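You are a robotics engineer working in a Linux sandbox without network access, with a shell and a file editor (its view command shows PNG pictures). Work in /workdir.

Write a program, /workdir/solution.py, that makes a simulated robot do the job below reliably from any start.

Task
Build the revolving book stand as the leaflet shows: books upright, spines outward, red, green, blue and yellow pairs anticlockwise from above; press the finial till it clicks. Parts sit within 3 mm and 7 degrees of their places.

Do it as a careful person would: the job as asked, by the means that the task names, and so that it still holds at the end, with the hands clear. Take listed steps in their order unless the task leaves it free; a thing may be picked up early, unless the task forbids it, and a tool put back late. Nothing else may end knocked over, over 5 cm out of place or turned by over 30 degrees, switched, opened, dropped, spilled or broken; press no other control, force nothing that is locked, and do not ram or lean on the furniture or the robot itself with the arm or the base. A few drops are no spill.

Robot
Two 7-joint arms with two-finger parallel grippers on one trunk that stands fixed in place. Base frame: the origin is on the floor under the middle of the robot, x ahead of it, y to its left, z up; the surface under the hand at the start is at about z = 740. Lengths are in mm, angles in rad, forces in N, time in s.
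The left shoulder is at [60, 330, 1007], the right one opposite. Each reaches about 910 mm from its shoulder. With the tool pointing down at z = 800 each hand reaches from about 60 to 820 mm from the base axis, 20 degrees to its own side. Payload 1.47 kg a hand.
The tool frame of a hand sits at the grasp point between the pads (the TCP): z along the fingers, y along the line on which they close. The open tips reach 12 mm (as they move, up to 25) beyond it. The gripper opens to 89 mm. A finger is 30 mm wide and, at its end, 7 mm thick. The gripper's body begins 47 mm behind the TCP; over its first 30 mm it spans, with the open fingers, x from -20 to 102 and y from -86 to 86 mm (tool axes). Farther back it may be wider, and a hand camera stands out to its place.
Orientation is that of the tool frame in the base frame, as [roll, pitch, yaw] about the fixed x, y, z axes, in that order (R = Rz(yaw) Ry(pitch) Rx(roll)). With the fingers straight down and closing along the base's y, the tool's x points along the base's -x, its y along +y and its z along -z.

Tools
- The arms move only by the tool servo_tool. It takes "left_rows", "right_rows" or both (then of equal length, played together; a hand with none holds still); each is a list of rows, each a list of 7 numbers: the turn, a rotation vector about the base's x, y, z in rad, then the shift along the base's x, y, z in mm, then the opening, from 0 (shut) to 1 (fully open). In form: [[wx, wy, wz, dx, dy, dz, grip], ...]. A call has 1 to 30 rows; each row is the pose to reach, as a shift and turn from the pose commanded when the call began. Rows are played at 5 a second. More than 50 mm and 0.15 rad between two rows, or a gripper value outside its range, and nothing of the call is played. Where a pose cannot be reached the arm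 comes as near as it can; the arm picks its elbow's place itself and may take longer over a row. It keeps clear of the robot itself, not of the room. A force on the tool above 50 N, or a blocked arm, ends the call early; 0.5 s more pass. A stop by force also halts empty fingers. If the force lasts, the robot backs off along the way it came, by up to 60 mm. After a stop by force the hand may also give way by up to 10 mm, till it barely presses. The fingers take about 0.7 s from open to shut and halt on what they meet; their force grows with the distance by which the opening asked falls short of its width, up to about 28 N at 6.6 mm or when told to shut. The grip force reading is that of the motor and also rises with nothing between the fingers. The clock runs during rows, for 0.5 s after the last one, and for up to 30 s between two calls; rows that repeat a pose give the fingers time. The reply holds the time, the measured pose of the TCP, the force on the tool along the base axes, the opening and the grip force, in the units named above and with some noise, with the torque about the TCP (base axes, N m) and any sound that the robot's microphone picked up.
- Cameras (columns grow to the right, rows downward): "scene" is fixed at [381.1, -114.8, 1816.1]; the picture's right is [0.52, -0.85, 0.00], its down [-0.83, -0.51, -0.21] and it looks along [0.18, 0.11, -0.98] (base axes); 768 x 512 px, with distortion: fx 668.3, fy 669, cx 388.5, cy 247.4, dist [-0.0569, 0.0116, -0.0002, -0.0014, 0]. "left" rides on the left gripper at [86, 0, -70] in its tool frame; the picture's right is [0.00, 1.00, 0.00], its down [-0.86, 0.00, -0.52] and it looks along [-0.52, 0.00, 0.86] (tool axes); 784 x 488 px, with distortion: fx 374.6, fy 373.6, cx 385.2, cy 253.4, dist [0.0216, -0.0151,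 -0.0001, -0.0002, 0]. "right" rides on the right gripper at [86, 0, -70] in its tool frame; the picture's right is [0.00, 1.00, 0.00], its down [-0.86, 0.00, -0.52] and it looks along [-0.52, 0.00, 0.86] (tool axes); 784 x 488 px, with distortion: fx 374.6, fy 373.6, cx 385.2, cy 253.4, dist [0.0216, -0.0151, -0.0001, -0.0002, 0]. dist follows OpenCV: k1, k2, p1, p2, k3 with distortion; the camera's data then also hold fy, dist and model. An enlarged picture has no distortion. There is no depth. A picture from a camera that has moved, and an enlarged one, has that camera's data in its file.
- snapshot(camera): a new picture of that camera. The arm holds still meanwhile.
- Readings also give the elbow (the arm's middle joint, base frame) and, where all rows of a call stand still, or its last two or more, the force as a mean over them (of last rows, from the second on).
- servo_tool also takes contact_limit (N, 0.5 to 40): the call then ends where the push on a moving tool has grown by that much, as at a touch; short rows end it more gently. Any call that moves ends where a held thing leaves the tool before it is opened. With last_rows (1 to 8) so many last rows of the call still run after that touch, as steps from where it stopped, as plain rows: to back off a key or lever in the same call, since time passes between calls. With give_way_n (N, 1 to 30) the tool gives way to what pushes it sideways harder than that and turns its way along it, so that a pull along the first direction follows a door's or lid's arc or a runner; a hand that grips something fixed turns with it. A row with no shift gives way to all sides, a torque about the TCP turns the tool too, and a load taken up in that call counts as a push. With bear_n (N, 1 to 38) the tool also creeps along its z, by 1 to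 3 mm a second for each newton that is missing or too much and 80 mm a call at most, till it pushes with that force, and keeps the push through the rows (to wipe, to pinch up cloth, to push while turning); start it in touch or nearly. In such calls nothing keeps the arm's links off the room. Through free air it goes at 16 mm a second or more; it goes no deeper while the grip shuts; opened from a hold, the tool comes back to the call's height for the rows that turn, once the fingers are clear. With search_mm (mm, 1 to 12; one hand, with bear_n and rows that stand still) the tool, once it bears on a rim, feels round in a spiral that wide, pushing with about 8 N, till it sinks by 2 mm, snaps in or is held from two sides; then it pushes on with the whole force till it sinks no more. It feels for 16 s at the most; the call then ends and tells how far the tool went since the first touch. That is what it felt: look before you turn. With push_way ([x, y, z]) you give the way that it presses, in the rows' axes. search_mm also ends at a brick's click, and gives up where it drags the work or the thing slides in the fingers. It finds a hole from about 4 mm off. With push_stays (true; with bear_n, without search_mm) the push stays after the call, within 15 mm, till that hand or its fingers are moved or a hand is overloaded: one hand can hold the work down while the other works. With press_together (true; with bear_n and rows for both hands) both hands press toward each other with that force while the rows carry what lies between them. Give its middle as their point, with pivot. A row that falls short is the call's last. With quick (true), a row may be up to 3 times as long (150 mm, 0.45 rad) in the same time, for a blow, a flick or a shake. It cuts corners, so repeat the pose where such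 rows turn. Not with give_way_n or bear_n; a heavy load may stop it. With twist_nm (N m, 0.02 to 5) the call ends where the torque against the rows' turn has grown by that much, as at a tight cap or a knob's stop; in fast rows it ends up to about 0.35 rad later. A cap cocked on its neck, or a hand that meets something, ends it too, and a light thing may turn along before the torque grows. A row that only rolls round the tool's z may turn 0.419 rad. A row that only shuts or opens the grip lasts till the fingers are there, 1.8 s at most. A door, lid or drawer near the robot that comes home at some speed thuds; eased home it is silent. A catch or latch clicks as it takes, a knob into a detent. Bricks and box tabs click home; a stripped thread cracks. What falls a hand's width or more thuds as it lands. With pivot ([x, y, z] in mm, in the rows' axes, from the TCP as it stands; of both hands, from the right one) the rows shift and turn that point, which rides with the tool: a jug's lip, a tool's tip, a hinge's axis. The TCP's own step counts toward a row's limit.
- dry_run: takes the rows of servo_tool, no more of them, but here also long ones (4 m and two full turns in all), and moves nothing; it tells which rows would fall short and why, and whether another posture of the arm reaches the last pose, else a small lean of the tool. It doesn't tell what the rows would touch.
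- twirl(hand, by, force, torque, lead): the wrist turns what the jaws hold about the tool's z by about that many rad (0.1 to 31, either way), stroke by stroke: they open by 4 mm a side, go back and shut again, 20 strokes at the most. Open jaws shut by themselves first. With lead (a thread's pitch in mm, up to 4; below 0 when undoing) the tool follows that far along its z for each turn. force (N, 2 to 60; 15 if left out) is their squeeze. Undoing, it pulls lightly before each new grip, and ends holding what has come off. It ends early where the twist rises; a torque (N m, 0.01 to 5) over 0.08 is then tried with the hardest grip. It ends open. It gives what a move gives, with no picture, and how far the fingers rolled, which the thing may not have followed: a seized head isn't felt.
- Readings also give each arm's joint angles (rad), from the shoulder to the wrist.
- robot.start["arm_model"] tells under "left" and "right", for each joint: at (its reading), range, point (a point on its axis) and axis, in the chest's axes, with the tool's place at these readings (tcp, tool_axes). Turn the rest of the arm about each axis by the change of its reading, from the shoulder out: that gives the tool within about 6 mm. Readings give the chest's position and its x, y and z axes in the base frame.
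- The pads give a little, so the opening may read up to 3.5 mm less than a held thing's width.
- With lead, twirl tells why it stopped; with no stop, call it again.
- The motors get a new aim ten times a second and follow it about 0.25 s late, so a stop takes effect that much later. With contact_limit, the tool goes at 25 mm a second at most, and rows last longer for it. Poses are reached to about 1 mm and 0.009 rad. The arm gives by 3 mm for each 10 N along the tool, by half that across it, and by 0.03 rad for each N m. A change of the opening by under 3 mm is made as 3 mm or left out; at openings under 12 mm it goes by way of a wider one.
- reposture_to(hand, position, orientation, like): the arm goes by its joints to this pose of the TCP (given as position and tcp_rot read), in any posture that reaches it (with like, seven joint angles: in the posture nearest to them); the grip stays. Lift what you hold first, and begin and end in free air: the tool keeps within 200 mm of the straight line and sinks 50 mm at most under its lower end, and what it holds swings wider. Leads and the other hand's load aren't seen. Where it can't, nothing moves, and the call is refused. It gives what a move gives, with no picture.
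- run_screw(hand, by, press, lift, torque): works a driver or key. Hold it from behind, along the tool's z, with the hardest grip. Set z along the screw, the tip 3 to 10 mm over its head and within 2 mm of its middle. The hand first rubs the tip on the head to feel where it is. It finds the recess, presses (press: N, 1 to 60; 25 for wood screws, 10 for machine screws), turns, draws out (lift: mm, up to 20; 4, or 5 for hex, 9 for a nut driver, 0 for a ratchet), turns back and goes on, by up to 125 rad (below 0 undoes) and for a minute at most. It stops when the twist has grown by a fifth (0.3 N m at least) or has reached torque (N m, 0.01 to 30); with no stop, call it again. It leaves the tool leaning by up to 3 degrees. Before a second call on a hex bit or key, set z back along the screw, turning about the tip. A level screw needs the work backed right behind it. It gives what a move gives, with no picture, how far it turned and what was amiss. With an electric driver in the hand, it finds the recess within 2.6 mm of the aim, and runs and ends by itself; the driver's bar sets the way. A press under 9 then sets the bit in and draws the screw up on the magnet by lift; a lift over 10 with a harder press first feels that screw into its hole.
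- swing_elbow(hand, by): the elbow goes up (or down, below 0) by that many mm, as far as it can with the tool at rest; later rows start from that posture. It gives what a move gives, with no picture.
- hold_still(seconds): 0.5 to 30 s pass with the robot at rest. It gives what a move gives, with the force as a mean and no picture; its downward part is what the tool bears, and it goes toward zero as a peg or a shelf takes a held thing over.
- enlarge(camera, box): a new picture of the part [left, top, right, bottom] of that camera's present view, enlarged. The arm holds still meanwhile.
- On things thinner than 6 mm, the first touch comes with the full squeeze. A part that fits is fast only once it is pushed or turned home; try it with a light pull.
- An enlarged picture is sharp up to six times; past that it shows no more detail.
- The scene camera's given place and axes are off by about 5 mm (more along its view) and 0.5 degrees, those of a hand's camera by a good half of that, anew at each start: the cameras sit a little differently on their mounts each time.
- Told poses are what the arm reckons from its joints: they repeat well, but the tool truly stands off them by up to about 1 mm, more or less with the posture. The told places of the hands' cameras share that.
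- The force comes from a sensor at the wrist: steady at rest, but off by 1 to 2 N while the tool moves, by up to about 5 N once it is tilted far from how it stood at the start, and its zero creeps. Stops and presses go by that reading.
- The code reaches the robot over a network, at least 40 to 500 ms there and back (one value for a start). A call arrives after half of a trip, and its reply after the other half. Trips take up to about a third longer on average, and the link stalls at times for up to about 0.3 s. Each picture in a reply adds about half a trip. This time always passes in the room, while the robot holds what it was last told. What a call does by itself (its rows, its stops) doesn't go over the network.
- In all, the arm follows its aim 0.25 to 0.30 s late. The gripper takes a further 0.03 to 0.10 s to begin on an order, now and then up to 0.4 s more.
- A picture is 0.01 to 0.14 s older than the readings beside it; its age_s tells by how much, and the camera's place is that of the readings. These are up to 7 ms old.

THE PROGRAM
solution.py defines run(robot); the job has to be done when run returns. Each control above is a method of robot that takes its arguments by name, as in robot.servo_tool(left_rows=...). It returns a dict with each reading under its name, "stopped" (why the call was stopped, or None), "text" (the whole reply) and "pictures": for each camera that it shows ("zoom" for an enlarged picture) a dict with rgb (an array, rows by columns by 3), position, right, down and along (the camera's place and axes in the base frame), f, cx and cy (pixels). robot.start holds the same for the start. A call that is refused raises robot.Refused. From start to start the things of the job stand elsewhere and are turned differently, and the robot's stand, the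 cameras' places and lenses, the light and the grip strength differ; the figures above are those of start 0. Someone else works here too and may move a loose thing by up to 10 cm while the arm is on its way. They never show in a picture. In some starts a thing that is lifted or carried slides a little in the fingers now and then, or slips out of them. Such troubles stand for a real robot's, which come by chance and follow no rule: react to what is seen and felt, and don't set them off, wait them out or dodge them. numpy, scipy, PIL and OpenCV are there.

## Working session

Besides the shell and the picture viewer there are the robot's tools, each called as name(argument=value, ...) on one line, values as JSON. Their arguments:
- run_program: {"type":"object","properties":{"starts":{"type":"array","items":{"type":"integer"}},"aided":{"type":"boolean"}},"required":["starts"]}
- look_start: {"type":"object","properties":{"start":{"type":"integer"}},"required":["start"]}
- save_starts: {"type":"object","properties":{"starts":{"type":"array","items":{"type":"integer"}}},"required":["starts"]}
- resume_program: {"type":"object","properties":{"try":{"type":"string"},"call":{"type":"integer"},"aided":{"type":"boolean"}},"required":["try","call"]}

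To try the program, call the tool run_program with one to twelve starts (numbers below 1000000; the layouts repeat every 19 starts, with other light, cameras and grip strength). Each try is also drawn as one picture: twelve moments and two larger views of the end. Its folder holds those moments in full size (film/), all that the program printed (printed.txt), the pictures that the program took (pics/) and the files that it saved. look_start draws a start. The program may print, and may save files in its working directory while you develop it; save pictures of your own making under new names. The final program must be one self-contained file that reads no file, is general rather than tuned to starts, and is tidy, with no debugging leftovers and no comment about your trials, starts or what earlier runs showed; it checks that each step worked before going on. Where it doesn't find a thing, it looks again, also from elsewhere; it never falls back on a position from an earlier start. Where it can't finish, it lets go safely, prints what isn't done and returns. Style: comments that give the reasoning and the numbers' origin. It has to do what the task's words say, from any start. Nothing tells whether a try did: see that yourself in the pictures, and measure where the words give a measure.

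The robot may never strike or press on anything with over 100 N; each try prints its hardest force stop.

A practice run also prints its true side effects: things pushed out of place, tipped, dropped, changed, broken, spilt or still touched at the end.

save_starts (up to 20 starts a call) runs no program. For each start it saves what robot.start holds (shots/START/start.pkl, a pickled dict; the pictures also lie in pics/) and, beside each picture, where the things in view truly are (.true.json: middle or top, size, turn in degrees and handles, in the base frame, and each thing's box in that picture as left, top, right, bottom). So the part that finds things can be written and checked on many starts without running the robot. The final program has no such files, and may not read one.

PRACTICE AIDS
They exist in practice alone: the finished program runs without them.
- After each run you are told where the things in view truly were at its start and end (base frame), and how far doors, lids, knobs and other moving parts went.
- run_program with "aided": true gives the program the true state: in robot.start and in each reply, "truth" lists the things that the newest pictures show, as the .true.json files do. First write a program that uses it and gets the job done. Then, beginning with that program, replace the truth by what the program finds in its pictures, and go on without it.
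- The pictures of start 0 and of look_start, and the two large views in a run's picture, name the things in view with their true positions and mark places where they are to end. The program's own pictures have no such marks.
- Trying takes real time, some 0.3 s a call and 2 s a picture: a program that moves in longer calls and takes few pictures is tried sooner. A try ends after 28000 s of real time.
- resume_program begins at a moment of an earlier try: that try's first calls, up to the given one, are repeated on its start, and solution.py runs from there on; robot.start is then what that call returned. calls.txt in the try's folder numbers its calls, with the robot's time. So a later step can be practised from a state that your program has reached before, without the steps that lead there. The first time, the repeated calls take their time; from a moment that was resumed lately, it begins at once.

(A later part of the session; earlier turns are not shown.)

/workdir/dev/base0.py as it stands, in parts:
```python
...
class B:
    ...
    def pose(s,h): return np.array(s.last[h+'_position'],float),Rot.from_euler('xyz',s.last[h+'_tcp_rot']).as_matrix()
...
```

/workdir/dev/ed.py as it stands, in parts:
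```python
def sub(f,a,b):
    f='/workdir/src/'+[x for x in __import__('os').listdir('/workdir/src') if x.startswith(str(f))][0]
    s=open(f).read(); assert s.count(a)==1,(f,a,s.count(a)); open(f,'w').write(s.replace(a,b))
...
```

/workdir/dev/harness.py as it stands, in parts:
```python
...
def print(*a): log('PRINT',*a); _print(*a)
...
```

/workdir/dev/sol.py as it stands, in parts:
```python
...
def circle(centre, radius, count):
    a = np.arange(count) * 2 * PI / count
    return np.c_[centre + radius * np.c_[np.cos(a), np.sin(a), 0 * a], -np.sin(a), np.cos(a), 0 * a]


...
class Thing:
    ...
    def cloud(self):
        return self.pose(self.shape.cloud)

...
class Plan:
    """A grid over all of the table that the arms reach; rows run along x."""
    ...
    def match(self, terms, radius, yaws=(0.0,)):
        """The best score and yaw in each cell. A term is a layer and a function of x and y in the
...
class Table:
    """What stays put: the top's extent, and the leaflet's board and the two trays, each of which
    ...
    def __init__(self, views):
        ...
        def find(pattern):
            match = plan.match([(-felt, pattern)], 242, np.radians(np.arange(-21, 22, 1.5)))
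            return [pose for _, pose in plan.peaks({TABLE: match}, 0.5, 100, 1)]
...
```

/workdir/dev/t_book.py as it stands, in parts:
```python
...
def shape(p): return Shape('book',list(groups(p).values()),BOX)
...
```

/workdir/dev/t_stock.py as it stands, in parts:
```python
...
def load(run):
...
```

```bash
cd /workdir && cat src/40_job.py
```

```text
# ---------------------------------------------------------------------------------------------
# The leaflet's steps.
# ---------------------------------------------------------------------------------------------

# Places on the lower deck's +x side; the other three sides are the same, turned. The books'
# places come from fitting the leaflet's drawings: spines flush with the partition's end.
PARTITION_SEAT = upright([*SLOT_AT, PLATE - SLOT_DEPTH])
POST_SEAT = upright([HOLE_AT, HOLE_AT, PLATE - PIN_DEPTH])
BOOK_SEATS = [upright([44.8, 7.7, PLATE]), upright([44.8, 39.6, PLATE])]
ATTEMPTS = 8


def on_side(side, seat):
    return upright([0, 0, 0], side * PI / 2) @ seat


def spiral(count, pitch):
    """Evenly spread offsets, ever farther out, as the seeds of a sunflower lie."""
    return pitch * np.sqrt(count) * turn_z(2.4 * count)[:, 0]


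class Job(Bench):
    """Each step starts from what is seen to be there, so it can be repeated after a mishap."""

    def __init__(self, robot):
        super().__init__(robot)
        self.flaws = {}

    def steps(self):
        left, right = self.left, self.right
        # Side 2 faces the robot, as the red pair faces the reader in the leaflet.
        books = [(f"{cover} book {number + 1}", cover, on_side(side + 2, seat))
                 for side, cover in enumerate(PAIRS) for number, seat in enumerate(BOOK_SEATS)]
        return [("looking the kit over", left, self.look_over),
                ("the foot", left, self.site_foot),
                ("the bearing ring", left, self.fit_ring),
                ("the lower deck", left, self.fit_lower_deck),
                *[(f"partition {side + 1}", left, partial(self.fit_partition, side)) for side in range(4)],
                ("setting up the right camera", right, self.set_up_right),
                *[(f"post {side + 1}", right, partial(self.fit_post, side)) for side in range(4)],
                *[(book[0], right, partial(self.fit_book, *book)) for book in books],
                *[(f"checking {book[0]}", right, partial(self.fit_book, *book)) for book in reversed(books)],
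                ("the top deck", left, self.fit_top_deck),
                ("the finial", left, self.fit_finial)]

    def work(self, steps):
        for done, step in enumerate(steps):
            if not self.attempt(*step):
                print("Not done:", ", ".join(name for name, _, _ in steps[done:]))
                break
        for flaw in self.flaws.values():
            print("Not right:", flaw)
        for hand in (self.left, self.right):
            for action in (self.free, self.let_go, self.park):
                try:
                    action(hand)
                except (Trouble, self.robot.Refused) as trouble:
                    print(f"clearing the {hand.side} hand: {trouble}")

    def attempt(self, name, hand, step):
        """Does a step; after any trouble it frees the hand, looks afresh and tries again."""
        self.hints, self.tried, self.doubted = [], [], []
        place = None
        for attempt in range(ATTEMPTS):
            idle = None
            try:
                if attempt and self.table:
                    self.recover(hand, place, attempt)
                self.use(hand)
                idle = hand.aim
                step()
                return True
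            except (Trouble, self.robot.Refused) as trouble:
                print(f"{name}, attempt {attempt + 1}: {trouble}")
                self.tried += [self.trying] if self.trying else []
                self.trying = None
                if not attempt or idle not in (None, hand.aim):
                    place = self.working.pose.p
        return False

    def recover(self, hand, place, attempt):
        """Looks where the trouble arose, and over ever more of the table while a part is missing."""
        self.free(self.working)
        self.use(hand)
        self.look_round(hand, place, attempt)
        for looker in (hand, self.left if hand is self.right else self.right):
            if any(shape in PARTS_OF[hand.side] for shape, _ in self.missing()):
                self.survey(looker, attempt)

    def free(self, hand):
        """Puts a load back where it came from. After a slip the fingers may have shut on the spindle."""
        if hand.thing:
            self.set_down(hand, hand.thing.home)
        elif hand.opening > hand.asked_opening + 3:
            hand.set_opening(hand.opening + 9)

    def let_go(self, hand):
        """The last resort: lowers a load where it is until it rests."""
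        if hand.thing:
            hand.lower(TABLE)
            hand.release()

    def wanted(self, shape, cover=None):
        found = self.loose_ones(shape, cover)
        if not found:
            raise Trouble(f"no {Thing(shape, None, cover)} is in sight")
        return found[0]

    def arrived(self, shape, goal, cover=None, within=(3, 3, 4)):
        """A loose part that is at its place already, as when it slipped on the last stretch."""
        self.hints.append(Thing(shape, goal))
        return next((thing for thing in self.loose_ones(shape, cover) if thing.pose.R[2, 2] > 0.995
                     and (abs(goal.inverse()(thing.pose.p)) < within).all()), None)

    def leave(self, hand, goal):
        """Lets go, and looks whether the part sits within 3 mm of its place."""
        thing = hand.thing
        hand.release()
        hand.rise(CROSSING + 30 * (thing.shape is TOP_DECK))
        thing.pose = goal
        fit = self.fit(thing, [hand.look(thing.cloud)], 0.5, 0.5, 0.015, 0.015)
        if fit.support < SEEN or norm(fit.pose.p - goal.p) > 3:
            raise Trouble(f"the {thing} does not sit in its place")
        thing.pose = fit.pose

    def build_in(self, thing, seat=None):
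        self.loose.remove(thing)
        self.built.append(thing)
        thing.seat = seat

    def look_over(self):
        for hand in (self.right, self.left):
            if not self.overviews[hand.side]:
                self.survey(hand)
        self.calibrate_on(self.left, self.wanted(LOWER_DECK))
        self.loose = [thing for thing in self.loose if thing.shape is LOWER_DECK or thing.shape in PARTS_OF["right"]]
        self.review(self.left)

    def set_up_right(self):
        self.calibrate_on(self.right, self.deck)
        self.loose = [thing for thing in self.loose if thing.shape in PARTS_OF["left"]]
        self.survey(self.right)

    # ----- Parts that go over the spindle -----

    def site_foot(self):
        """The foot stays where it is if both arms reach all round it, nothing tall is near and it
        does not hem the finial in; else it goes to the nearest bare spot where that holds."""
        foot = self.wanted(FOOT)
        places, bare = self.spots(foot)
        places = np.vstack([foot.pose.p, places[bare > 76]])
        tall = self.obstacles(foot)
        lack = (np.maximum(135 - distances(places, tall[tall[:, 2] > DECK_SEAT + 8]), 0)
                + np.maximum(distances(places, SHOULDER["left"][None]) - 610, 0)
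                + np.maximum(distances(places, SHOULDER["right"][None]) - 560, 0))
        for finial in self.loose_ones(FINIAL):
            if not self.rate_grasps(self.left, any_grasps(finial), self.obstacles(finial), 3):
                lack += np.maximum(115 - distances(places, finial.middle[None]), 0)
        best = np.argmin(lack + 0.02 * distances(places, places[:1]) + 5 * (np.arange(len(places)) > 0))
        if best:
            self.take(self.left, foot)
            self.set_down(self.left, upright(places[best], foot.pose.yaw))
            for ring in self.loose_ones(RING):
                if norm(ring.pose.p - places[0]) < 30:
                    ring.pose = ring.pose.shifted(places[best] - places[0])

    def see_foot(self, hand, yaw):
        """Finds the spindle, with the load held aside so as not to hide it."""
        foot = self.wanted(FOOT)
        over = hand.holding_at(upright(at_height(self.spindle, CROSSING + 25 * (hand.thing.shape is RING)), yaw))
        hand.travel(hand.beside(over, hand.thing.shape.size[1] + 25))
        fit = self.fit(foot, [hand.look(foot.cloud)], 2.5, 0, 0, 0, upright(at_height(self.spindle, TABLE)))
        if fit.support < SEEN:
            self.loose.remove(foot)
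            raise Trouble("the foot is not where it was")
        foot.pose = fit.pose

    def thread(self, hand, yaw, z):
        """Lowers the load over the spindle to the height z; the spindle's tip is a 2 mm lead-in."""
        hand.travel(hand.holding_at(upright(at_height(self.spindle, SPINDLE_TOP + 18), yaw)))
        for count in range(9):
            if count % 3 == 0:
                self.see_load(hand)
            hand.settle(upright(at_height(self.spindle + spiral(count, 1.2), SPINDLE_TOP + 2.5), yaw))
            if self.put(hand, z, 5):
                return
            hand.go(hand.aim.shifted(UP * (SPINDLE_TOP + 8 - hand.thing.pose.p[2])), speed=60)
        raise Trouble(f"the {hand.thing} does not go down the spindle")

    def fit_ring(self):
        self.site_foot()
        hand, height = self.left, TABLE + FOOT_HEIGHT
        if not self.arrived(RING, upright(at_height(self.spindle, height)), within=6):
            ring = self.wanted(RING)
            self.take(hand, ring)
            self.see_foot(hand, ring.pose.yaw)
            # The spindle nears the palm 68 mm down; from there the ring slides the rest by itself.
            self.thread(hand, ring.pose.yaw, SPINDLE_TOP - 66)
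            self.leave(hand, upright(at_height(self.spindle, height)))

    def fit_lower_deck(self):
        hand, foot, deck = self.left, self.wanted(FOOT), self.wanted(LOWER_DECK)
        if not self.arrived(LOWER_DECK, upright(at_height(self.spindle, DECK_SEAT))):
            self.fit_ring()
            # The stand would cover, or bar the gripper from, a finial that lies close by.
            finial = self.wanted(FINIAL)
            if norm((finial.middle - self.spindle)[:2]) < 175:
                self.take(hand, finial, any_grasps)
                self.set_aside(hand, finial_grasps)
            self.take(hand, deck)
            self.see_foot(hand, 0.0)
            self.thread(hand, 0.0, DECK_SEAT)
            self.leave(hand, upright(at_height(self.spindle, DECK_SEAT)))
        self.deck = deck
        self.loose = [thing for thing in self.loose if thing.shape not in (FOOT, RING, LOWER_DECK)]
        self.built = [foot, Thing(RING, foot.pose.shifted(UP * FOOT_HEIGHT)), deck]

    def fit_top_deck(self):
        hand, top = self.left, self.wanted(TOP_DECK)
        if not self.arrived(TOP_DECK, upright(at_height(self.spindle, TOP_SEAT), self.deck.pose.yaw)):
            self.take(hand, top)
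            yaw = top.pose.yaw + wrap(self.deck.pose.yaw - top.pose.yaw, PI / 2)
            self.thread(hand, yaw, TOP_SEAT)
            self.leave(hand, upright(at_height(self.spindle, TOP_SEAT), yaw))
        self.build_in(top, self.deck.pose.inverse() @ top.pose)

    def fit_finial(self):
        hand, goal = self.left, upright(at_height(self.spindle, FINIAL_SEAT))
        if any(finial.top < SPINDLE_TOP + 8 for finial in self.loose_ones(FINIAL)) or not self.see_finial(hand, goal):
            self.take(hand, self.wanted(FINIAL), finial_grasps)
            hand.clicked = False
            # A tilted hand clears the top deck only across the middle of a side.
            yaws = self.deck.pose.yaw - heading_of(hand.holding_at(goal)) + np.arange(4) * PI / 2
            self.thread(hand, self.easiest(hand, [upright(goal.p + UP * 20, yaw) for yaw in yaws]).yaw, SPINDLE_TOP - 5)
            hand.release(50)
            if not self.see_finial(hand, goal):
                raise Trouble("the finial is not on the spindle")
        self.press_finial(hand)
        if not (hand.clicked and self.see_finial(hand, goal)):
            raise Trouble("the finial has not clicked home")

    def see_finial(self, hand, goal):
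        """Goes above the spindle; True if the finial stands on it."""
        hand.rise(SPINDLE_TOP + 45)
        hand.travel(tool_pose(at_height(goal.p, SPINDLE_TOP + 70), hand.bearing(goal.p)), opening=50)
        return best_fit(FINIAL, goal, [hand.look(goal(FINIAL.cloud))], np.array([1, 1, 2, 0.02, 0.02, 0])).support > 0.6

    def press_finial(self, hand):
        """Presses with the shut fingertips, about 4 N harder at each step, until the click is heard.
        The arm bends sideways under the push, so it is steered not to drag the stand along."""
        hand.set_opening(0)
        above, idle = hand.aim, hand.force
        hand.feel(above.shifted(-UP * 18), 25, 4)
        hand.feel(above.shifted(-UP * 32), 7, 4)
        for _ in range(16):
            push = hand.force - idle
            if hand.clicked or push[2] > 37:
                break
            hand.play(hand.leg(hand.aim, hand.aim.shifted(at_height(0.15 * push, -2)), 4))
        hand.go(above, speed=60)

    # ----- Parts that stand on the lower deck -----

    def see_deck(self, hand):
        view = hand.look(self.deck.cloud)
        if not self.see_stand([view]):
            raise Trouble("the stand is not where it was")
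        return view

    def easiest(self, hand, goals):
        """Of like goals the one with room for the hand, the camera outward and the wrist at ease."""
        def ease(goal):
            tool, outward = hand.holding_at(goal), at_height(goal.p - self.spindle, 0)
            return (min(hand.room(points, tool, hand.grasp.opening), 10) - 0.3 * hand.strain(tool)
                    - tool.R[2, 2] * tool.R[:, 0] @ outward / (norm(outward) + 1))
        points = self.obstacles(hand.thing)
        return max(goals, key=ease)

    def carry(self, hand, goal):
        """Brings the load above its place on the deck. It goes low and round the stand, on the side
        away from the table's edge, so as not to be carried over the work."""
        end = hand.lifted(hand.holding_at(goal), POST_TIPS + 12)
        start, goal = (complex(*(pose.p - self.spindle)[:2]) for pose in (hand.aim, end))
        if abs(start) < 160 or max(hand.aim.R[2, 2], end.R[2, 2]) > -0.99:
            return hand.travel(end)
        tops = [thing.top for thing in self.others(hand.thing, *self.built)]
        hand.rise(max([TRAY + 70] + tops + [TRAY + shape.size[2] for shape, _ in self.missing()]) + 14)
        first, last = np.angle(start), np.angle(goal)
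        if abs(last - first) > 3.4 and abs(last) > 2.4:
            last = first + wrap(last - first)
        # The way meets and leaves a circle of 160 mm round the spindle along its tangents.
        last = np.clip(first, last - 0.9, last + 0.9)
        first += np.clip(last - first, *np.arccos(160 / abs(start)) * np.array([-1, 1]))
        via = [at_height(self.spindle + 160 * turn_z(angle)[:, 0], hand.aim.p[2])
               for angle in np.linspace(first, last, 8)]
        high = Pose(at_height(via[-1], max(end.p[2], hand.aim.p[2])), end.R)
        hand.go(high, high, end, via=via)

    def plug(self, hand, shape, seat, turns, within):
        """Sets a partition or post into its 9 mm deep socket. Sliding it about would only turn the
        deck along, so after a miss it is lifted and tried again a little to one side."""
        thing = self.arrived(shape, self.deck.pose @ seat)
        if not thing:
            thing = self.wanted(shape)
            self.take(hand, thing, post_grasps if shape is POST else plain_grasps)
            seat = self.deck.pose.inverse() @ self.easiest(
                hand, [self.deck.pose @ seat @ upright([0, 0, 0], 2 * PI * k / turns) for k in range(turns)])
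            self.carry(hand, self.deck.pose @ seat)
            self.see_load(hand)
            self.see_deck(hand)
            pitch = 0.3 if hand.aim.R[2, 2] < -0.99 else 0.9
            for count in range(15):
                if count % 3 == 0:
                    hand.go(hand.holding_at(self.deck.pose @ seat.shifted(UP * 26 + 0.1 * at_height(seat.p, 0))), speed=120)
                    self.see_load(hand)
                    self.see_deck(hand)
                goal = self.deck.pose @ seat
                hand.settle(goal.shifted(UP * 11 + spiral(count, pitch)), within)
                if self.put(hand, goal.p[2], 4):
                    break
                hand.go(hand.aim.shifted(UP * (goal.p[2] + 12 - thing.pose.p[2])))
            else:
                raise Trouble(f"the {thing} does not go into the deck")
            self.leave(hand, goal)
        self.build_in(thing, seat)

    def fit_partition(self, side):
        self.plug(self.left, PARTITION, on_side(side, PARTITION_SEAT), 2, 0.35)

    def fit_post(self, side):
        self.plug(self.right, POST, on_side(side, POST_SEAT), 16, 0.6)

    def fit_book(self, name, cover, seat):
        """Brings a book to its seat; if one is there already, sees that it has not been disturbed."""
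        hand = self.right
        for book in [thing for thing in self.built if thing.cover and norm(thing.seat.p - seat.p) < 12]:
            self.built.remove(book)
            self.loose.append(book)
        book = self.arrived(BOOK, self.deck.pose @ seat @ Pose([12, 0, 0]), cover, (20, 5, 4))
        if not book or book.pose.angle_to(self.deck.pose @ seat) > 0.25:
            self.wanted(BOOK, cover)
            book = max(self.loose_ones(BOOK, cover), key=lambda book: max(
                [-99] + [worth for worth, _ in self.rate_grasps(hand, book_grasps(book), self.obstacles(book))]))
            self.take(hand, book, book_grasps)
            self.shelve(hand, seat @ Pose([BOOK_OUT, 0, 0]))
        off = self.push_book(hand, book, seat)
        self.flaws.pop(name, None)
        if norm(off.p) > 3 or abs(off.yaw) > np.radians(7):
            self.flaws[name] = f"{name} stands {norm(off.p):.1f} mm and {abs(np.degrees(off.yaw)):.0f} degrees off"
        self.build_in(book, seat @ off)

    def shelve(self, hand, seat):
        """Stands the book in the hand on the deck. It comes down leaning 2 degrees outward, onto the
        deck's edge, so that it settles inward when let go and cannot rock off."""
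        self.hints.append(Thing(BOOK, self.deck.pose @ seat))
        seat = nudged(seat, [0, 0, 0, 0, 0.035, 0], BOOK.middle)
        self.carry(hand, self.deck.pose @ seat)
        self.see_load(hand)
        self.see_deck(hand)
        hand.settle(self.deck.pose @ seat.shifted(UP * 92), 1.0)
        if hand.feel(hand.holding_at(self.deck.pose @ seat.shifted(UP * 9)), 25, 4):
            raise Trouble(f"the {hand.thing} met something on its way down")
        self.see_load(hand)
        self.see_deck(hand)
        hand.settle(self.deck.pose @ seat.shifted(UP * 5))
        if not self.put(hand, self.deck.pose(seat.p)[2], 3):
            raise Trouble(f"the {hand.thing} does not go down onto the deck")
        hand.release(30)
        hand.go(hand.aim.shifted((self.deck.pose @ seat).R[:, 0] * 8 + UP * 22), speed=60)

    def see_book(self, hand, book, seat):
        """How a book on the deck stands against its seat."""
        was = self.deck.pose.inverse() @ book.pose
        view = self.see_deck(hand)
        guess = self.deck.pose @ upright(at_height(was.p, PLATE), was.yaw)
        fit = self.fit(book, [view], 1.2, 0.2, 0.004, 0.03, guess)
        if fit.support < 0.65:
            fit = max(fit, self.fit(book, [view], 4, 0.2, 0.004, 0.06, guess), key=lambda fit: fit.support)
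        if fit.support < SEEN:
            raise Trouble(f"the {book} does not stand on the deck")
        book.pose = fit.pose
        return (self.deck.pose @ seat).inverse() @ book.pose

    def push_book(self, hand, book, seat):
        """Pushes a book home by its spine, 14 mm above the deck so that it cannot tip. The sides
        of the two fingertips, a little apart, keep it square. Returns how it then stands."""
        opening = 12.0
        tips = tool_pose([25, 0, 14], 0.0, -0.14) @ Pose([15, 0, -tip_reach(opening)])
        hand.travel(hand.lifted(self.deck.pose @ seat @ tips), opening=opening)
        off = self.see_book(hand, book, seat)
        for _ in range(3):
            if off.p[0] < 1.5:
                break
            goal = self.deck.pose @ seat
            start = goal @ Pose([off.p[0] + 5, off.p[1], 0]) @ tips
            hand.go(hand.lifted(start), start)
            hand.feel(goal @ Pose([0.5, 0, 0]) @ tips, 15, 6)
            book.pose = goal @ Pose([goal.inverse()((hand.pose @ tips.inverse()).p)[0], 0, 0])
            hand.go(hand.aim.shifted(goal.R[:, 0] * 8), speed=60)
            hand.rise()
            off = self.see_book(hand, book, seat)
        if off.p[0] > 3:
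            raise Trouble(f"the {book} does not go home")
        return off


def run(robot):
    job = Job(robot)
    job.work(job.steps())
```

```bash
cd /workdir && cat dev/go.sh dev/mk.sh dev/harness.py dev/drive.py dev/lg.sh dev/t_fall.py dev/t_stock.py dev/off.py dev/ed.py; ls runs | head -100
```

```text
#!/bin/bash
# go.sh [stop step name] [checkpoint file] : builds the logging version
cd /workdir; python3 - "$@" <<'Q'
import sys,base64,os
a=sys.argv[1:]+['','']
open('dev/_cfg.py','w').write('_SKIP=%r\n_DROP=%r\n_STOP=%r\n_CK=%r\n'%(os.environ.get('SKIP','@'),os.environ.get('DROP','@'),a[0],base64.b64encode(open(a[1],'rb').read()).decode() if a[1] else ''))
Q
dev/mk.sh dev/_cfg.py dev/harness.py dev/drive.py
#!/bin/bash
# concatenates src/*.py (and any extra files) into solution.py
cd /workdir; python3 - "$@" <<'P'
import sys,glob
parts=[open(f).read().strip('\n') for f in sorted(glob.glob('src/*.py'))+sys.argv[1:]]
s='\n\n\n'.join(parts)+'\n'
compile(s,'solution.py','exec')
open('solution.py','w').write(s)
open('dev/sol.py','w').write('\n\n\n'.join(parts[:len(parts)-len(sys.argv)+1])+'\n')
P
import pickle as _pk, time as _time, os as _os, traceback as _tb
np.set_printoptions(precision=2,suppress=True,linewidth=200)
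_PLAN=[]; _RNG=[]; _JOB=[]; _LOG=[]; _VIEWS=[]; _CROPS=[]; _N=[0]; _T=[0.0]; _TRUTH=[None]; _FITS=[]
def log(*a):
    _LOG.append('%d %.0f '%(_N[0],_T[0])+' '.join(('%.2f'%x if isinstance(x,float) else str(x)) for x in a))
    open('log.txt','a').write(_LOG[-1]+'\n')
def ps(p): return '%s yaw %.2f lean %s'%(p.p,np.degrees(p.yaw),np.degrees(np.arcsin(np.clip(p.R[:2,2],-1,1))))
class _Spy:
    def __init__(s,r): s.r=r; s.start=r.start; s.Refused=r.Refused
    def __getattr__(s,n):
        f=getattr(s.r,n)
        def g(**k):
            _N[0]+=1
            drop=False
            if _PLAN and n=='servo_tool' and _JOB[0].working.thing:
                h=_JOB[0].working; key=h.side+'_rows'
                if len(k[key])>_PLAN[0]:
                    i=_PLAN.pop(); drop=True; k=dict({key:k[key][:i+2]}); log('DROP',h.thing)
                    for row in k[key][i:]: row[6]=(h.grasp.width+12)/89
                else: _PLAN[0]-=len(k[key])
            try:
                r=f(**k)
                if drop: _N[0]+=1; r=dict(f(**{key:[[0]*7]}),stopped='the held thing left the tool')
            except Exception as e: log('REFUSED',n,e); raise
            _T[0]=r.get('clock',_T[0])
            if r.get('truth'): _TRUTH[0]=r['truth']
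            if n in('servo_tool','reposture_to'):
                side=k.get('hand') or ('left' if 'left_rows' in k else 'right'); rows=k.get(side+'_rows',[[0]*7])
                opt={a:b for a,b in k.items() if a in('contact_limit','bear_n','search_mm','give_way_n')}
                ex={a:b for a,b in r.items() if not(a.startswith(('left','right','chest')) or a in('clock','text','pictures','truth')) and b}
                log('  .',side[0],n[:3],len(rows),np.round(rows[-1][3:6],1),*opt.items(),'->',r[side+'_position'],'F',r[side+'_ft_force'],'o',r[side+'_opening'],'j357',np.array(r[side+'_joint angles'])[[2,4,6]],ex or '')
            return r
        return g
_vi=View.__init__
def _vinit(s,pic,hand):
    _vi(s,pic,hand); s.n=len(_VIEWS)
    _VIEWS.append(dict(side=hand.side,call=_N[0],jpg=cv2.imencode('.jpg',np.ascontiguousarray(pic['rgb'],np.uint8),[1,98,cv2.IMWRITE_JPEG_SAMPLING_FACTOR,cv2.IMWRITE_JPEG_SAMPLING_FACTOR_444])[1],pic={k:v for k,v in pic.items() if k!='rgb'},tool=(hand.pose.p,hand.pose.R),opening=hand.opening,truth=_TRUTH[0],load=hand.thing and (hand.thing.shape.name,hand.thing.pose.p,hand.thing.pose.R)))
View.__init__=_vinit
_bf=best_fit
def best_fit(shape,guess,views,spread,about=(0,0,0),screens=()):
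    f=_bf(shape,guess,views,spread,about,screens)
    log('fit#%d'%len(_FITS),shape.name,[getattr(v,'n',-1) for v in views],'s=%.2f'%f.support,ps(f.pose),'step',f.step[:3],np.degrees(f.step[3:]))
    _FITS.append(dict(shape=shape.name,guess=(guess.p,guess.R),pose=(f.pose.p,f.pose.R),views=[getattr(v,'n',-1) for v in views],spread=spread,about=about,support=f.support,screens=[(t.shape.name,t.pose.p,t.pose.R) for t in screens]))
    return f
_print=print
def print(*a): log('PRINT',*a); _print(*a)
def _dump(hands):
    _pk.dump(dict(views=_VIEWS,fits=_FITS,mount={h.side:(h.mount.p,h.mount.R) for h in hands},balance={h.side:h.balance for h in hands}),open('dump.pkl','wb'))
import re as _re, io as _io, zlib as _zl
_SH={s.name:s for s in (FOOT,RING,LOWER_DECK,TOP_DECK,PARTITION,POST,FINIAL,BOOK,LEAFLET,*TRAYS)}
class _P(_pk.Pickler):
    def persistent_id(s,o):
        if isinstance(o,Shape): return o.name
        if isinstance(o,_Spy): return 'robot'
def _vget(s):
    d=dict(s.__dict__); d.pop('smooth'); d.pop('masks',None); d['rgb']=cv2.imencode('.jpg',s.rgb,[1,95])[1]; return d
def _vset(s,d):
    s.__dict__.update(d); s.rgb=cv2.imdecode(d['rgb'],1); s.smooth=cv2.GaussianBlur(s.rgb.astype(np.float32),(0,0),0.9); s.masks={}
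View.__getstate__=_vget; View.__setstate__=_vset
import sys as _sys, types as _ty
_m=_ty.ModuleType('_ck'); _sys.modules['_ck']=_m
for _c in (Job,Hand,View,Pose,Thing,Grasp,Table): _c.__module__='_ck'; setattr(_m,_c.__name__,_c)
def _wrap(cls,name,show):
    f=getattr(cls,name)
    def g(s,*a,**k):
        r=f(s,*a,**k); log(name.upper(),*show(s,r,*a)); return r
    setattr(cls,name,g)
_wrap(Bench,'restock',lambda s,r,*a:['missing',[(k.name,c) for k,c in s.missing() if k in a[2]],len(s.table.fixtures),'; '.join('%s %s %.0f%s'%(t,t.pose.p.round(),np.degrees(t.pose.yaw),'' if t.stands else ' up %s'%t.pose.R[2]) for t in s.loose[::-1] if t.shape in a[2])])
_pick=Bench.pick
def _pick2(s,h,t):
    g=s.trying
    log('PICK',t,ps(t.pose),'up',t.pose.R[2],'bottom',float(t.bottom),*(['grasp',ps(g),'w',float(g.width),'room',float(h.room(s.obstacles(t),g,g.opening)),'cost',float(g.cost),'set',float(g.set_tilt)] if g else []))
    return _pick(s,h,t)
Bench.pick=_pick2
_wrap(Job,'see_finial',lambda s,r,*a:[float(r)])
_wrap(Bench,'calibrate_on',lambda s,r,h,d:[h.mount.p,np.degrees(turn_vector(h.mount.R))])
_sl=Bench.see_load
def _sl2(s,h):
    was=h.held
    try: _sl(s,h)
    finally: log('SEE_LOAD',h.thing,'n',len(h.trace.edges),'moved',h.held.p-was.p,np.degrees(turn_vector(h.held.R@was.R.T)))
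Bench.see_load=_sl2
_wrap(Hand,'lower',lambda s,r,*a:[s.thing,r,s.thing.pose.p,float(a[0])])
_wrap(Hand,'settle',lambda s,r,*a:[ps(a[0].inverse()@s.thing.pose)])
_wrap(Job,'see_book',lambda s,r,*a:[ps(r)])
_att=Job.attempt
def _attempt(s,name,hand,step):
    if name==_STOP: raise SystemExit
    if _re.search(_SKIP,name): return True
    log('STEP',name)
    _PLAN[:]=[int(_RNG[0].integers(2,55))] if _re.search(_DROP,name) else []
    b=_io.BytesIO(); _P(b).dump((s,name,_N[0])); open('ck_%d.pkl'%_N[0],'wb').write(b.getvalue())
    return _att(s,name,hand,step)
Job.attempt=_attempt
def run(robot):
    robot=_Spy(robot)
    if _CK:
        class U(_pk.Unpickler):
            def persistent_load(s,i): return robot if i=='robot' else _SH[i]
        import base64
        job,first,_N[0]=U(_io.BytesIO(base64.b64decode(_CK))).load()
    else: job,first=Job(robot),None
    _JOB[:]=[job]; _RNG[:]=[np.random.default_rng(int(abs(sum(robot.start['left_position'])*10)+robot.start['pictures']['left']['rgb'].sum()%1000))]
    try:
        steps=list(job.steps()); k=[n for n,_,_ in steps].index(first) if first else 0
        if hasattr(job,'work'): job.work(steps[k:])
        else:
            for st in steps[k:]: job.attempt(*st)
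    except SystemExit: pass
    except Trouble as t: print(t)
    except Exception: print(_tb.format_exc()[-700:])
    _dump([job.left,job.right])
#!/bin/bash
# lg.sh RUN [from call] [to call] [egrep pattern]
awk -v a=${2:-0} -v b=${3:-99999} '$1>=a&&$1<=b' /workdir/runs/$1/log.txt | grep -E -- "${4:-.}" | sed 's/  */ /g; s/\[ /[/g; s/ \]/]/g; s/the force on the tool changed by as much.*/TOUCH/; s/(.contact_limit., /CL/' | cut -c1-${W:-200}
from t_stock import *
import sol
def test(b,views,shapes):
    ff=sol.find_fallen
    def spy(*a):
        t=time.time(); r=ff(*a); print(' ',a[0],'%.1fs'%(time.time()-t),' | '.join('%.2f %s'%((s-.4)*2,p(a[0].shape.middle).round()) for s,p in r[:6])); return r
    sol.find_fallen=spy; n=len(b.loose); t=time.time()
    b.take_stock(views,shapes,True); sol.find_fallen=ff
    for x in b.loose[n:]: print('  ->',x,x.middle,'up',x.pose.R[2],'bottom %.1f'%x.bottom,'s %.2f'%b.recognise(x,views,1))
    print('  %.0fs'%(time.time()-t)); del b.loose[n:]
if __name__=='__main__':
    b,T=load('013_start33'); b.review(b.right); b.review(b.left); print(b.missing(),[(t.shape.name,t.pose.p) for t in b.table.fixtures])
    cv2.imwrite('a.png',np.uint8(b.table.area*100+b.table.felt*150)[::-1,::-1])
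    D=Dump('013_start33'); b.loose=[t for t in b.loose if t.shape in(BOOK,FINIAL,TOP_DECK)]
    def stand(b,deck,posts):
        b.built=[Thing(FOOT,upright(at_height(deck.p,740))),Thing(RING,upright(at_height(deck.p,758))),Thing(LOWER_DECK,deck)]+[Thing(PARTITION,deck@on_side(k,PARTITION_SEAT)) for k in range(4)]+[Thing(POST,deck@on_side(k,POST_SEAT)) for k in range(posts)]
    stand(b,upright([459.5,-128,766],np.radians(-7)),3)
    for v in (114,127,139): test(b,[D.view(i) for i in range(v,v+4)],[POST])
    b,T=load('013_start34'); b.review(b.right); b.review(b.left); print(b.missing())
    D=Dump('013_start34'); b.loose=[t for t in b.loose if t.shape in(FINIAL,TOP_DECK) or t.cover=='yellow']
    deck=upright([520.4,-68.9,766],np.radians(3)); stand(b,deck,4)
    b.built+=[Thing(BOOK,deck@on_side(s+2,seat),c) for s,c in enumerate(PAIRS) for seat in BOOK_SEATS][:5]
    for v in (173,177,181): test(b,[D.view(i) for i in range(v,v+4)],[BOOK])
from off import *
def load(run):
    b=Job.__new__(Job); b.loose=[];b.built=[];b.fixtures=np.zeros((1,3)); b.hints=[];b.tried=[];b.doubted=[];b.deck=None;b.trying=None
    if run.startswith('006'):
        L=pickle.load(open('/workdir/runs/'+run+'/log.pkl','rb')); H={'left':FH(),'right':FH()}
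        b.overviews={s:[mkview(e['pic'],H[s]) for e in L if e['side']==s] for s in H}
        for s in H: H[s].balance=b.overviews[s][0].felt_balance(); H[s].side=s
        T=[t for e in L for t in e['truth']]
    else:
        D=Dump(run); H=D.h; b.overviews={'right':[D.view(i) for i in range(2,6)],'left':[D.view(i) for i in range(6,10)]}
        T=[t for e in D.views[2:10] for t in e['truth'] or []]
    for s,h in H.items():
        h.__class__=Hand; h.sign=1 if s=='left' else -1; h.aim=tool_pose([400,330*h.sign,1000],0); h.joints=np.zeros(7); h.thing=None
    b.left,b.right=H['left'],H['right']; b.working=b.left
    return b,T
if __name__=='__main__':
  for run in sys.argv[1:]:
    b,T=load(run); t0=time.time()
    b.review(b.right); b.review(b.left); line=run+' missing %s '%[(k.name,c) for k,c in b.missing()]; t1=time.time()
    for t in b.loose:
        d=[(norm(t.middle[:2]-q['centre'][:2]),q) for q in T if t.shape.name in q['name']]
        d=min(d,key=lambda x:x[0]) if d else (0,None)
        h=b.right if t.shape in PARTS_OF['right'] else b.left
        ok=b.choose(h,t,{BOOK:book_grasps,FINIAL:finial_grasps,POST:post_grasps}.get(t.shape,plain_grasps)); g=b.trying
        if 8<d[0]<35 or d[0]>110 or not ok: line+=' | %s d%.0f %s'%(t,d[0],ok or (g and 'aside w%.0f tilt %.2f room %.1f cost %.0f'%(g.width,np.arcsin(g.R[2,0]),h.room(b.obstacles(t),g,g.opening),g.cost)))
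    pickle.dump([(t.shape.name,t.pose.p,t.pose.R,t.cover) for t in b.loose],open('/tmp/stock_%s.pkl'%run,'wb'))
    print(line,'%.0fs %.1fs'%(t1-t0,time.time()-t1),flush=True)
import sys,pickle,glob,time; sys.path.insert(0,'/workdir/dev')
from sol import *; from mont import mont
np.set_printoptions(precision=2,suppress=True,linewidth=170)
CAM=Pose([86,0,-70],np.array([[0,1,0],[-np.cos(.5431),0,-np.sin(.5431)],[-np.sin(.5431),0,np.cos(.5431)]]).T)
class FH:
    def __init__(s): s.mount=Pose(); s.balance=np.ones(3); s.opening=0; s.pose=Pose(); s.thing=None
def mkview(pic,h=None,opening=0):
    h=h or FH(); h.opening=opening; v=View(pic,h); v.tool=v.told@CAM.inverse(); return v
def overlay(v,items,k=1,crop=None):
    img=cv2.resize(v.rgb,None,fx=k,fy=k,interpolation=cv2.INTER_CUBIC); U=[]
    for shape,pose in items:
        X=pose(shape.outline(pose.inverse()(v.camera.p))[:,:3]); X=X[v.sees(X)]
        for u in v.project(X):
            U.append(u); cv2.circle(img,tuple(np.round(((u+.5)*k-.5)*16).astype(int).tolist()),12,(255,0,255),-1,cv2.LINE_AA,4)
    if crop and U:
        c=((np.min(U,0)+np.max(U,0))/2*k).astype(int); x,y=np.clip(c-crop//2,0,np.array(img.shape[1::-1])-crop); img=img[y:y+crop,x:x+crop]
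    return img
def score(samples,pose,views,sig=0.2):
    """mean edge strength near samples (callable eye->samples)"""
    tot=[]
    for v in views:
        class S: outline=staticmethod(samples)
        e=Edges(S,pose,v,np.zeros(6),np.zeros(3),())
        w=np.hypot(.6,sig*v.K[0,0]/norm(pose.p-v.camera.p))
        if len(e.points): tot.append((e.strengths/(1+(e.offsets/w)**2)).max(1))
    return np.concatenate(tot).mean()
import sol
SH={s.name:s for s in vars(sol).values() if isinstance(s,Shape)}
class Dump:
    def __init__(s,run):
        s.dir=glob.glob('/workdir/runs/'+(run if 'start' in run else run+'_*'))[0]
        d=pickle.load(open(s.dir+'/dump.pkl','rb')); s.views,s.fits=d['views'],d['fits']; s.h={}; s.d=d
        for k in d['mount']: s.h[k]=FH(); s.h[k].mount=Pose(*d['mount'][k]); s.h[k].balance=d['balance'][k]; s.h[k].side=k
    def view(s,i):
        e=s.views[i]; h=s.h[e['side']]; h.pose=Pose(*e['tool']); h.opening=e['opening']; h.thing=e.get('load') and Thing(SH[e['load'][0]],Pose(*e['load'][1:]))
        return View(dict(e['pic'],rgb=cv2.imdecode(e['jpg'],1)),h)
    def args(s,k):
        f=s.fits[k]
        return dict(shape=SH[f['shape']],guess=Pose(*f['guess']),views=[s.view(i) for i in f['views']],spread=f['spread'],about=f['about'],screens=[Thing(SH[n],Pose(p,R)) for n,p,R in f['screens']])
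def crop(v,shape,pose,size):
    X=pose(shape.outline(pose.inverse()(v.camera.p))[:,:3]); X=X[v.sees(X)]; U=v.project(X)
    if not len(U): return cv2.resize(v.rgb,(size,size))
    c=(U.min(0)+U.max(0))/2; k=size/((U.max(0)-U.min(0)).max()*1.15+10)
    img=cv2.warpAffine(v.rgb,np.array([[k,0,size/2-k*c[0]],[0,k,size/2-k*c[1]]]),(size,size),flags=cv2.INTER_CUBIC)
    for u in (U-c)*k+size/2: cv2.circle(img,tuple(np.round(u*16).astype(int).tolist()),12,(255,0,255),-1,cv2.LINE_AA,4)
    return img
def sub(f,a,b):
    f='/workdir/src/'+[x for x in __import__('os').listdir('/workdir/src') if x.startswith(str(f))][0]
    s=open(f).read(); assert s.count(a)==1,(f,a,s.count(a)); open(f,'w').write(s.replace(a,b))
def between(f,a,b,new):
    """replaces from a up to (not including) b; b=None: to the end"""
    f='/workdir/src/'+[x for x in __import__('os').listdir('/workdir/src') if x.startswith(str(f))][0]
    s=open(f).read(); assert s.count(a)==1,(f,a,s.count(a)); i=s.index(a); j=s.index(b,i+1) if b else len(s)
    open(f,'w').write(s[:i]+new+s[j:])
002_start0
003_start0
004_start0
005_start8
006_start19
006_start20
006_start21
006_start22
006_start23
006_start24
006_start25
006_start26
006_start28
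006_start29
007_start0
008_start0
009_start0
009_start1
009_start11
010_start0
010_start11
010_start2
011_start11
011_start2
011_start4
011_start9
012_start0
012_start11
012_start5
012_start9
013_start31
013_start32
013_start33
013_start34
```

View /workdir/dev/a.png

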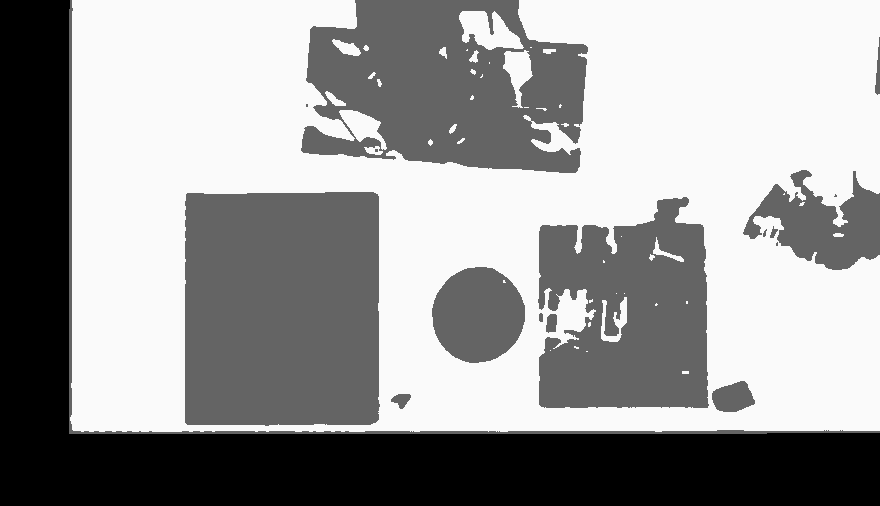

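View /workdir/start0/pics/000_scene.png

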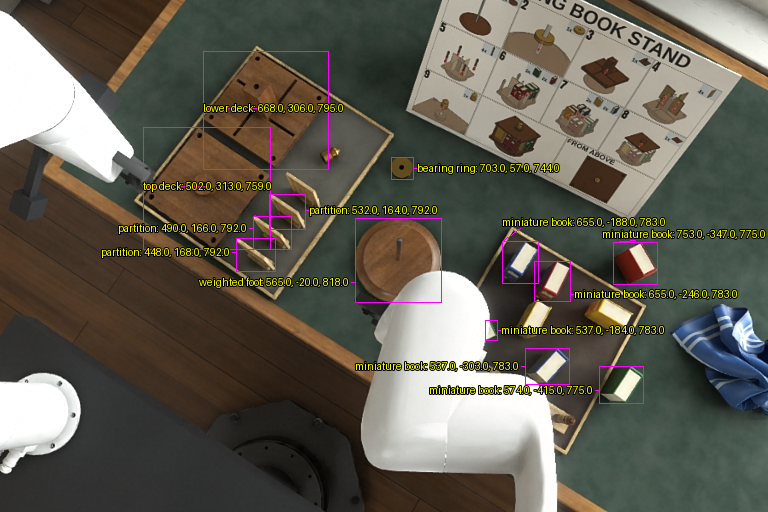

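```bash
cd /workdir/dev && export OMP_NUM_THREADS=1 OPENBLAS_NUM_THREADS=1 && python3 - <<'E'
from ed import *
sub(16,"match = plan.match([(-felt, pattern)], 242,","match = plan.match([(self.area * (1 - felt), pattern)], 242,")
E
./mk.sh; cat > t_table.py <<'E'
from t_stock import *
ims=[]
for run in sys.argv[1:]:
    b,T=load(run); t=Table(b.overviews['left']+b.overviews['right'])
    im=cv2.cvtColor(np.uint8(t.area*100+t.felt*150),cv2.COLOR_GRAY2BGR)
    for f in t.fixtures:
        for p in f.cloud[f.cloud[:,2]<760]:
            i,j=((p[:2]-Plan.LOW)/Plan.CELL).astype(int); cv2.circle(im,(int(j),int(i)),2,(0,0,255),-1)
    print(run,[(f.shape.name,f.pose.p[:2].round(),round(np.degrees(f.pose.yaw))) for f in t.fixtures],flush=True)
    ims.append(cv2.resize(im[::-1,::-1],None,fx=.4,fy=.4,interpolation=cv2.INTER_AREA))
while len(ims)%4: ims.append(ims[0]*0)
cv2.imwrite('a.png',np.vstack([np.hstack(ims[i:i+4]) for i in range(0,len(ims),4)]))
E
python3 t_table.py $(ls ../runs | grep -E '^006|^013|^012|^011_start[24]')
```

```text
006_start19 [('leaflet', array([ 814., -106.]), 4), ('left tray', array([584., 257.]), -2), ('right tray', array([ 576., -277.]), 0)]
006_start20 [('leaflet', array([ 667., -157.]), -9), ('left tray', array([434., 110.]), 3), ('right tray', array([810., -98.]), -7)]
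006_start21 [('leaflet', array([670., -54.]), -3), ('left tray', array([432., 236.]), 0), ('right tray', array([ 420., -277.]), -12)]
006_start22 [('leaflet', array([772.,  10.]), 9), ('left tray', array([535., 184.]), 0), ('right tray', array([ 524., -328.]), 0)]
006_start23 [('leaflet', array([ 670., -232.]), 10), ('left tray', array([433., 142.]), -2), ('right tray', array([ 422., -382.]), 0)]
006_start24 [('leaflet', array([722., -96.]), -6), ('left tray', array([487., 137.]), 0), ('right tray', array([ 478., -374.]), 0)]
006_start25 [('leaflet', array([769., -46.]), -10), ('left tray', array([535., 300.]), -4), ('right tray', array([ 529., -228.]), 0)]
006_start26 [('leaflet', array([ 667., -192.]), -4), ('left tray', array([426., 138.]), -6), ('right tray', array([ 420., -379.]), 0)]
006_start28 [('leaflet', array([656., -12.]), -7), ('left tray', array([436., 186.]), 0), ('right tray', array([ 422., -324.]), 0)]
006_start29 [('leaflet', array([649., -32.]), 2), ('left tray', array([432., 185.]), 2), ('right tray', array([ 422., -325.]), 0)]
011_start2 [('leaflet', array([670., -54.]), -3), ('left tray', array([434., 236.]), 0), ('right tray', array([ 422., -277.]), -12)]
011_start4 [('leaflet', array([ 662., -223.]), 10), ('left tray', array([427., 137.]), -2), ('right tray', array([ 424., -376.]), 0)]
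012_start0 [('leaflet', array([ 814., -104.]), 4), ('left tray', array([584., 252.]), -3), ('right tray', array([ 577., -274.]), 0)]
012_start11 [('leaflet', array([ 714., -102.]), -6), ('left tray', array([486., 203.]), 2), ('right tray', array([ 475., -326.]), 0)]
012_start5 [('leaflet', array([722., -97.]), -6), ('left tray', array([486., 136.]), 0), ('right tray', array([ 478., -376.]), 0)]
012_start9 [('leaflet', array([661., -13.]), -7), ('left tray', array([434., 186.]), 0), ('right tray', array([ 422., -325.]), 0)]
013_start31 [('leaflet', array([775., -14.]), 7), ('left tray', array([538., 242.]), -2), ('right tray', array([ 522., -272.]), 0)]
013_start32 [('leaflet', array([ 818., -222.]), 7), ('left tray', array([588., 136.]), 0), ('right tray', array([ 572., -376.]), 0)]
013_start33 [('leaflet', array([ 703., -103.]), -4), ('left tray', array([486., 136.]), 0), ('right tray', array([ 474., -376.]), 0)]
013_start34 [('leaflet', array([721., -34.]), -4), ('left tray', array([484., 208.]), -2), ('right tray', array([ 475., -326.]), 0)]
```

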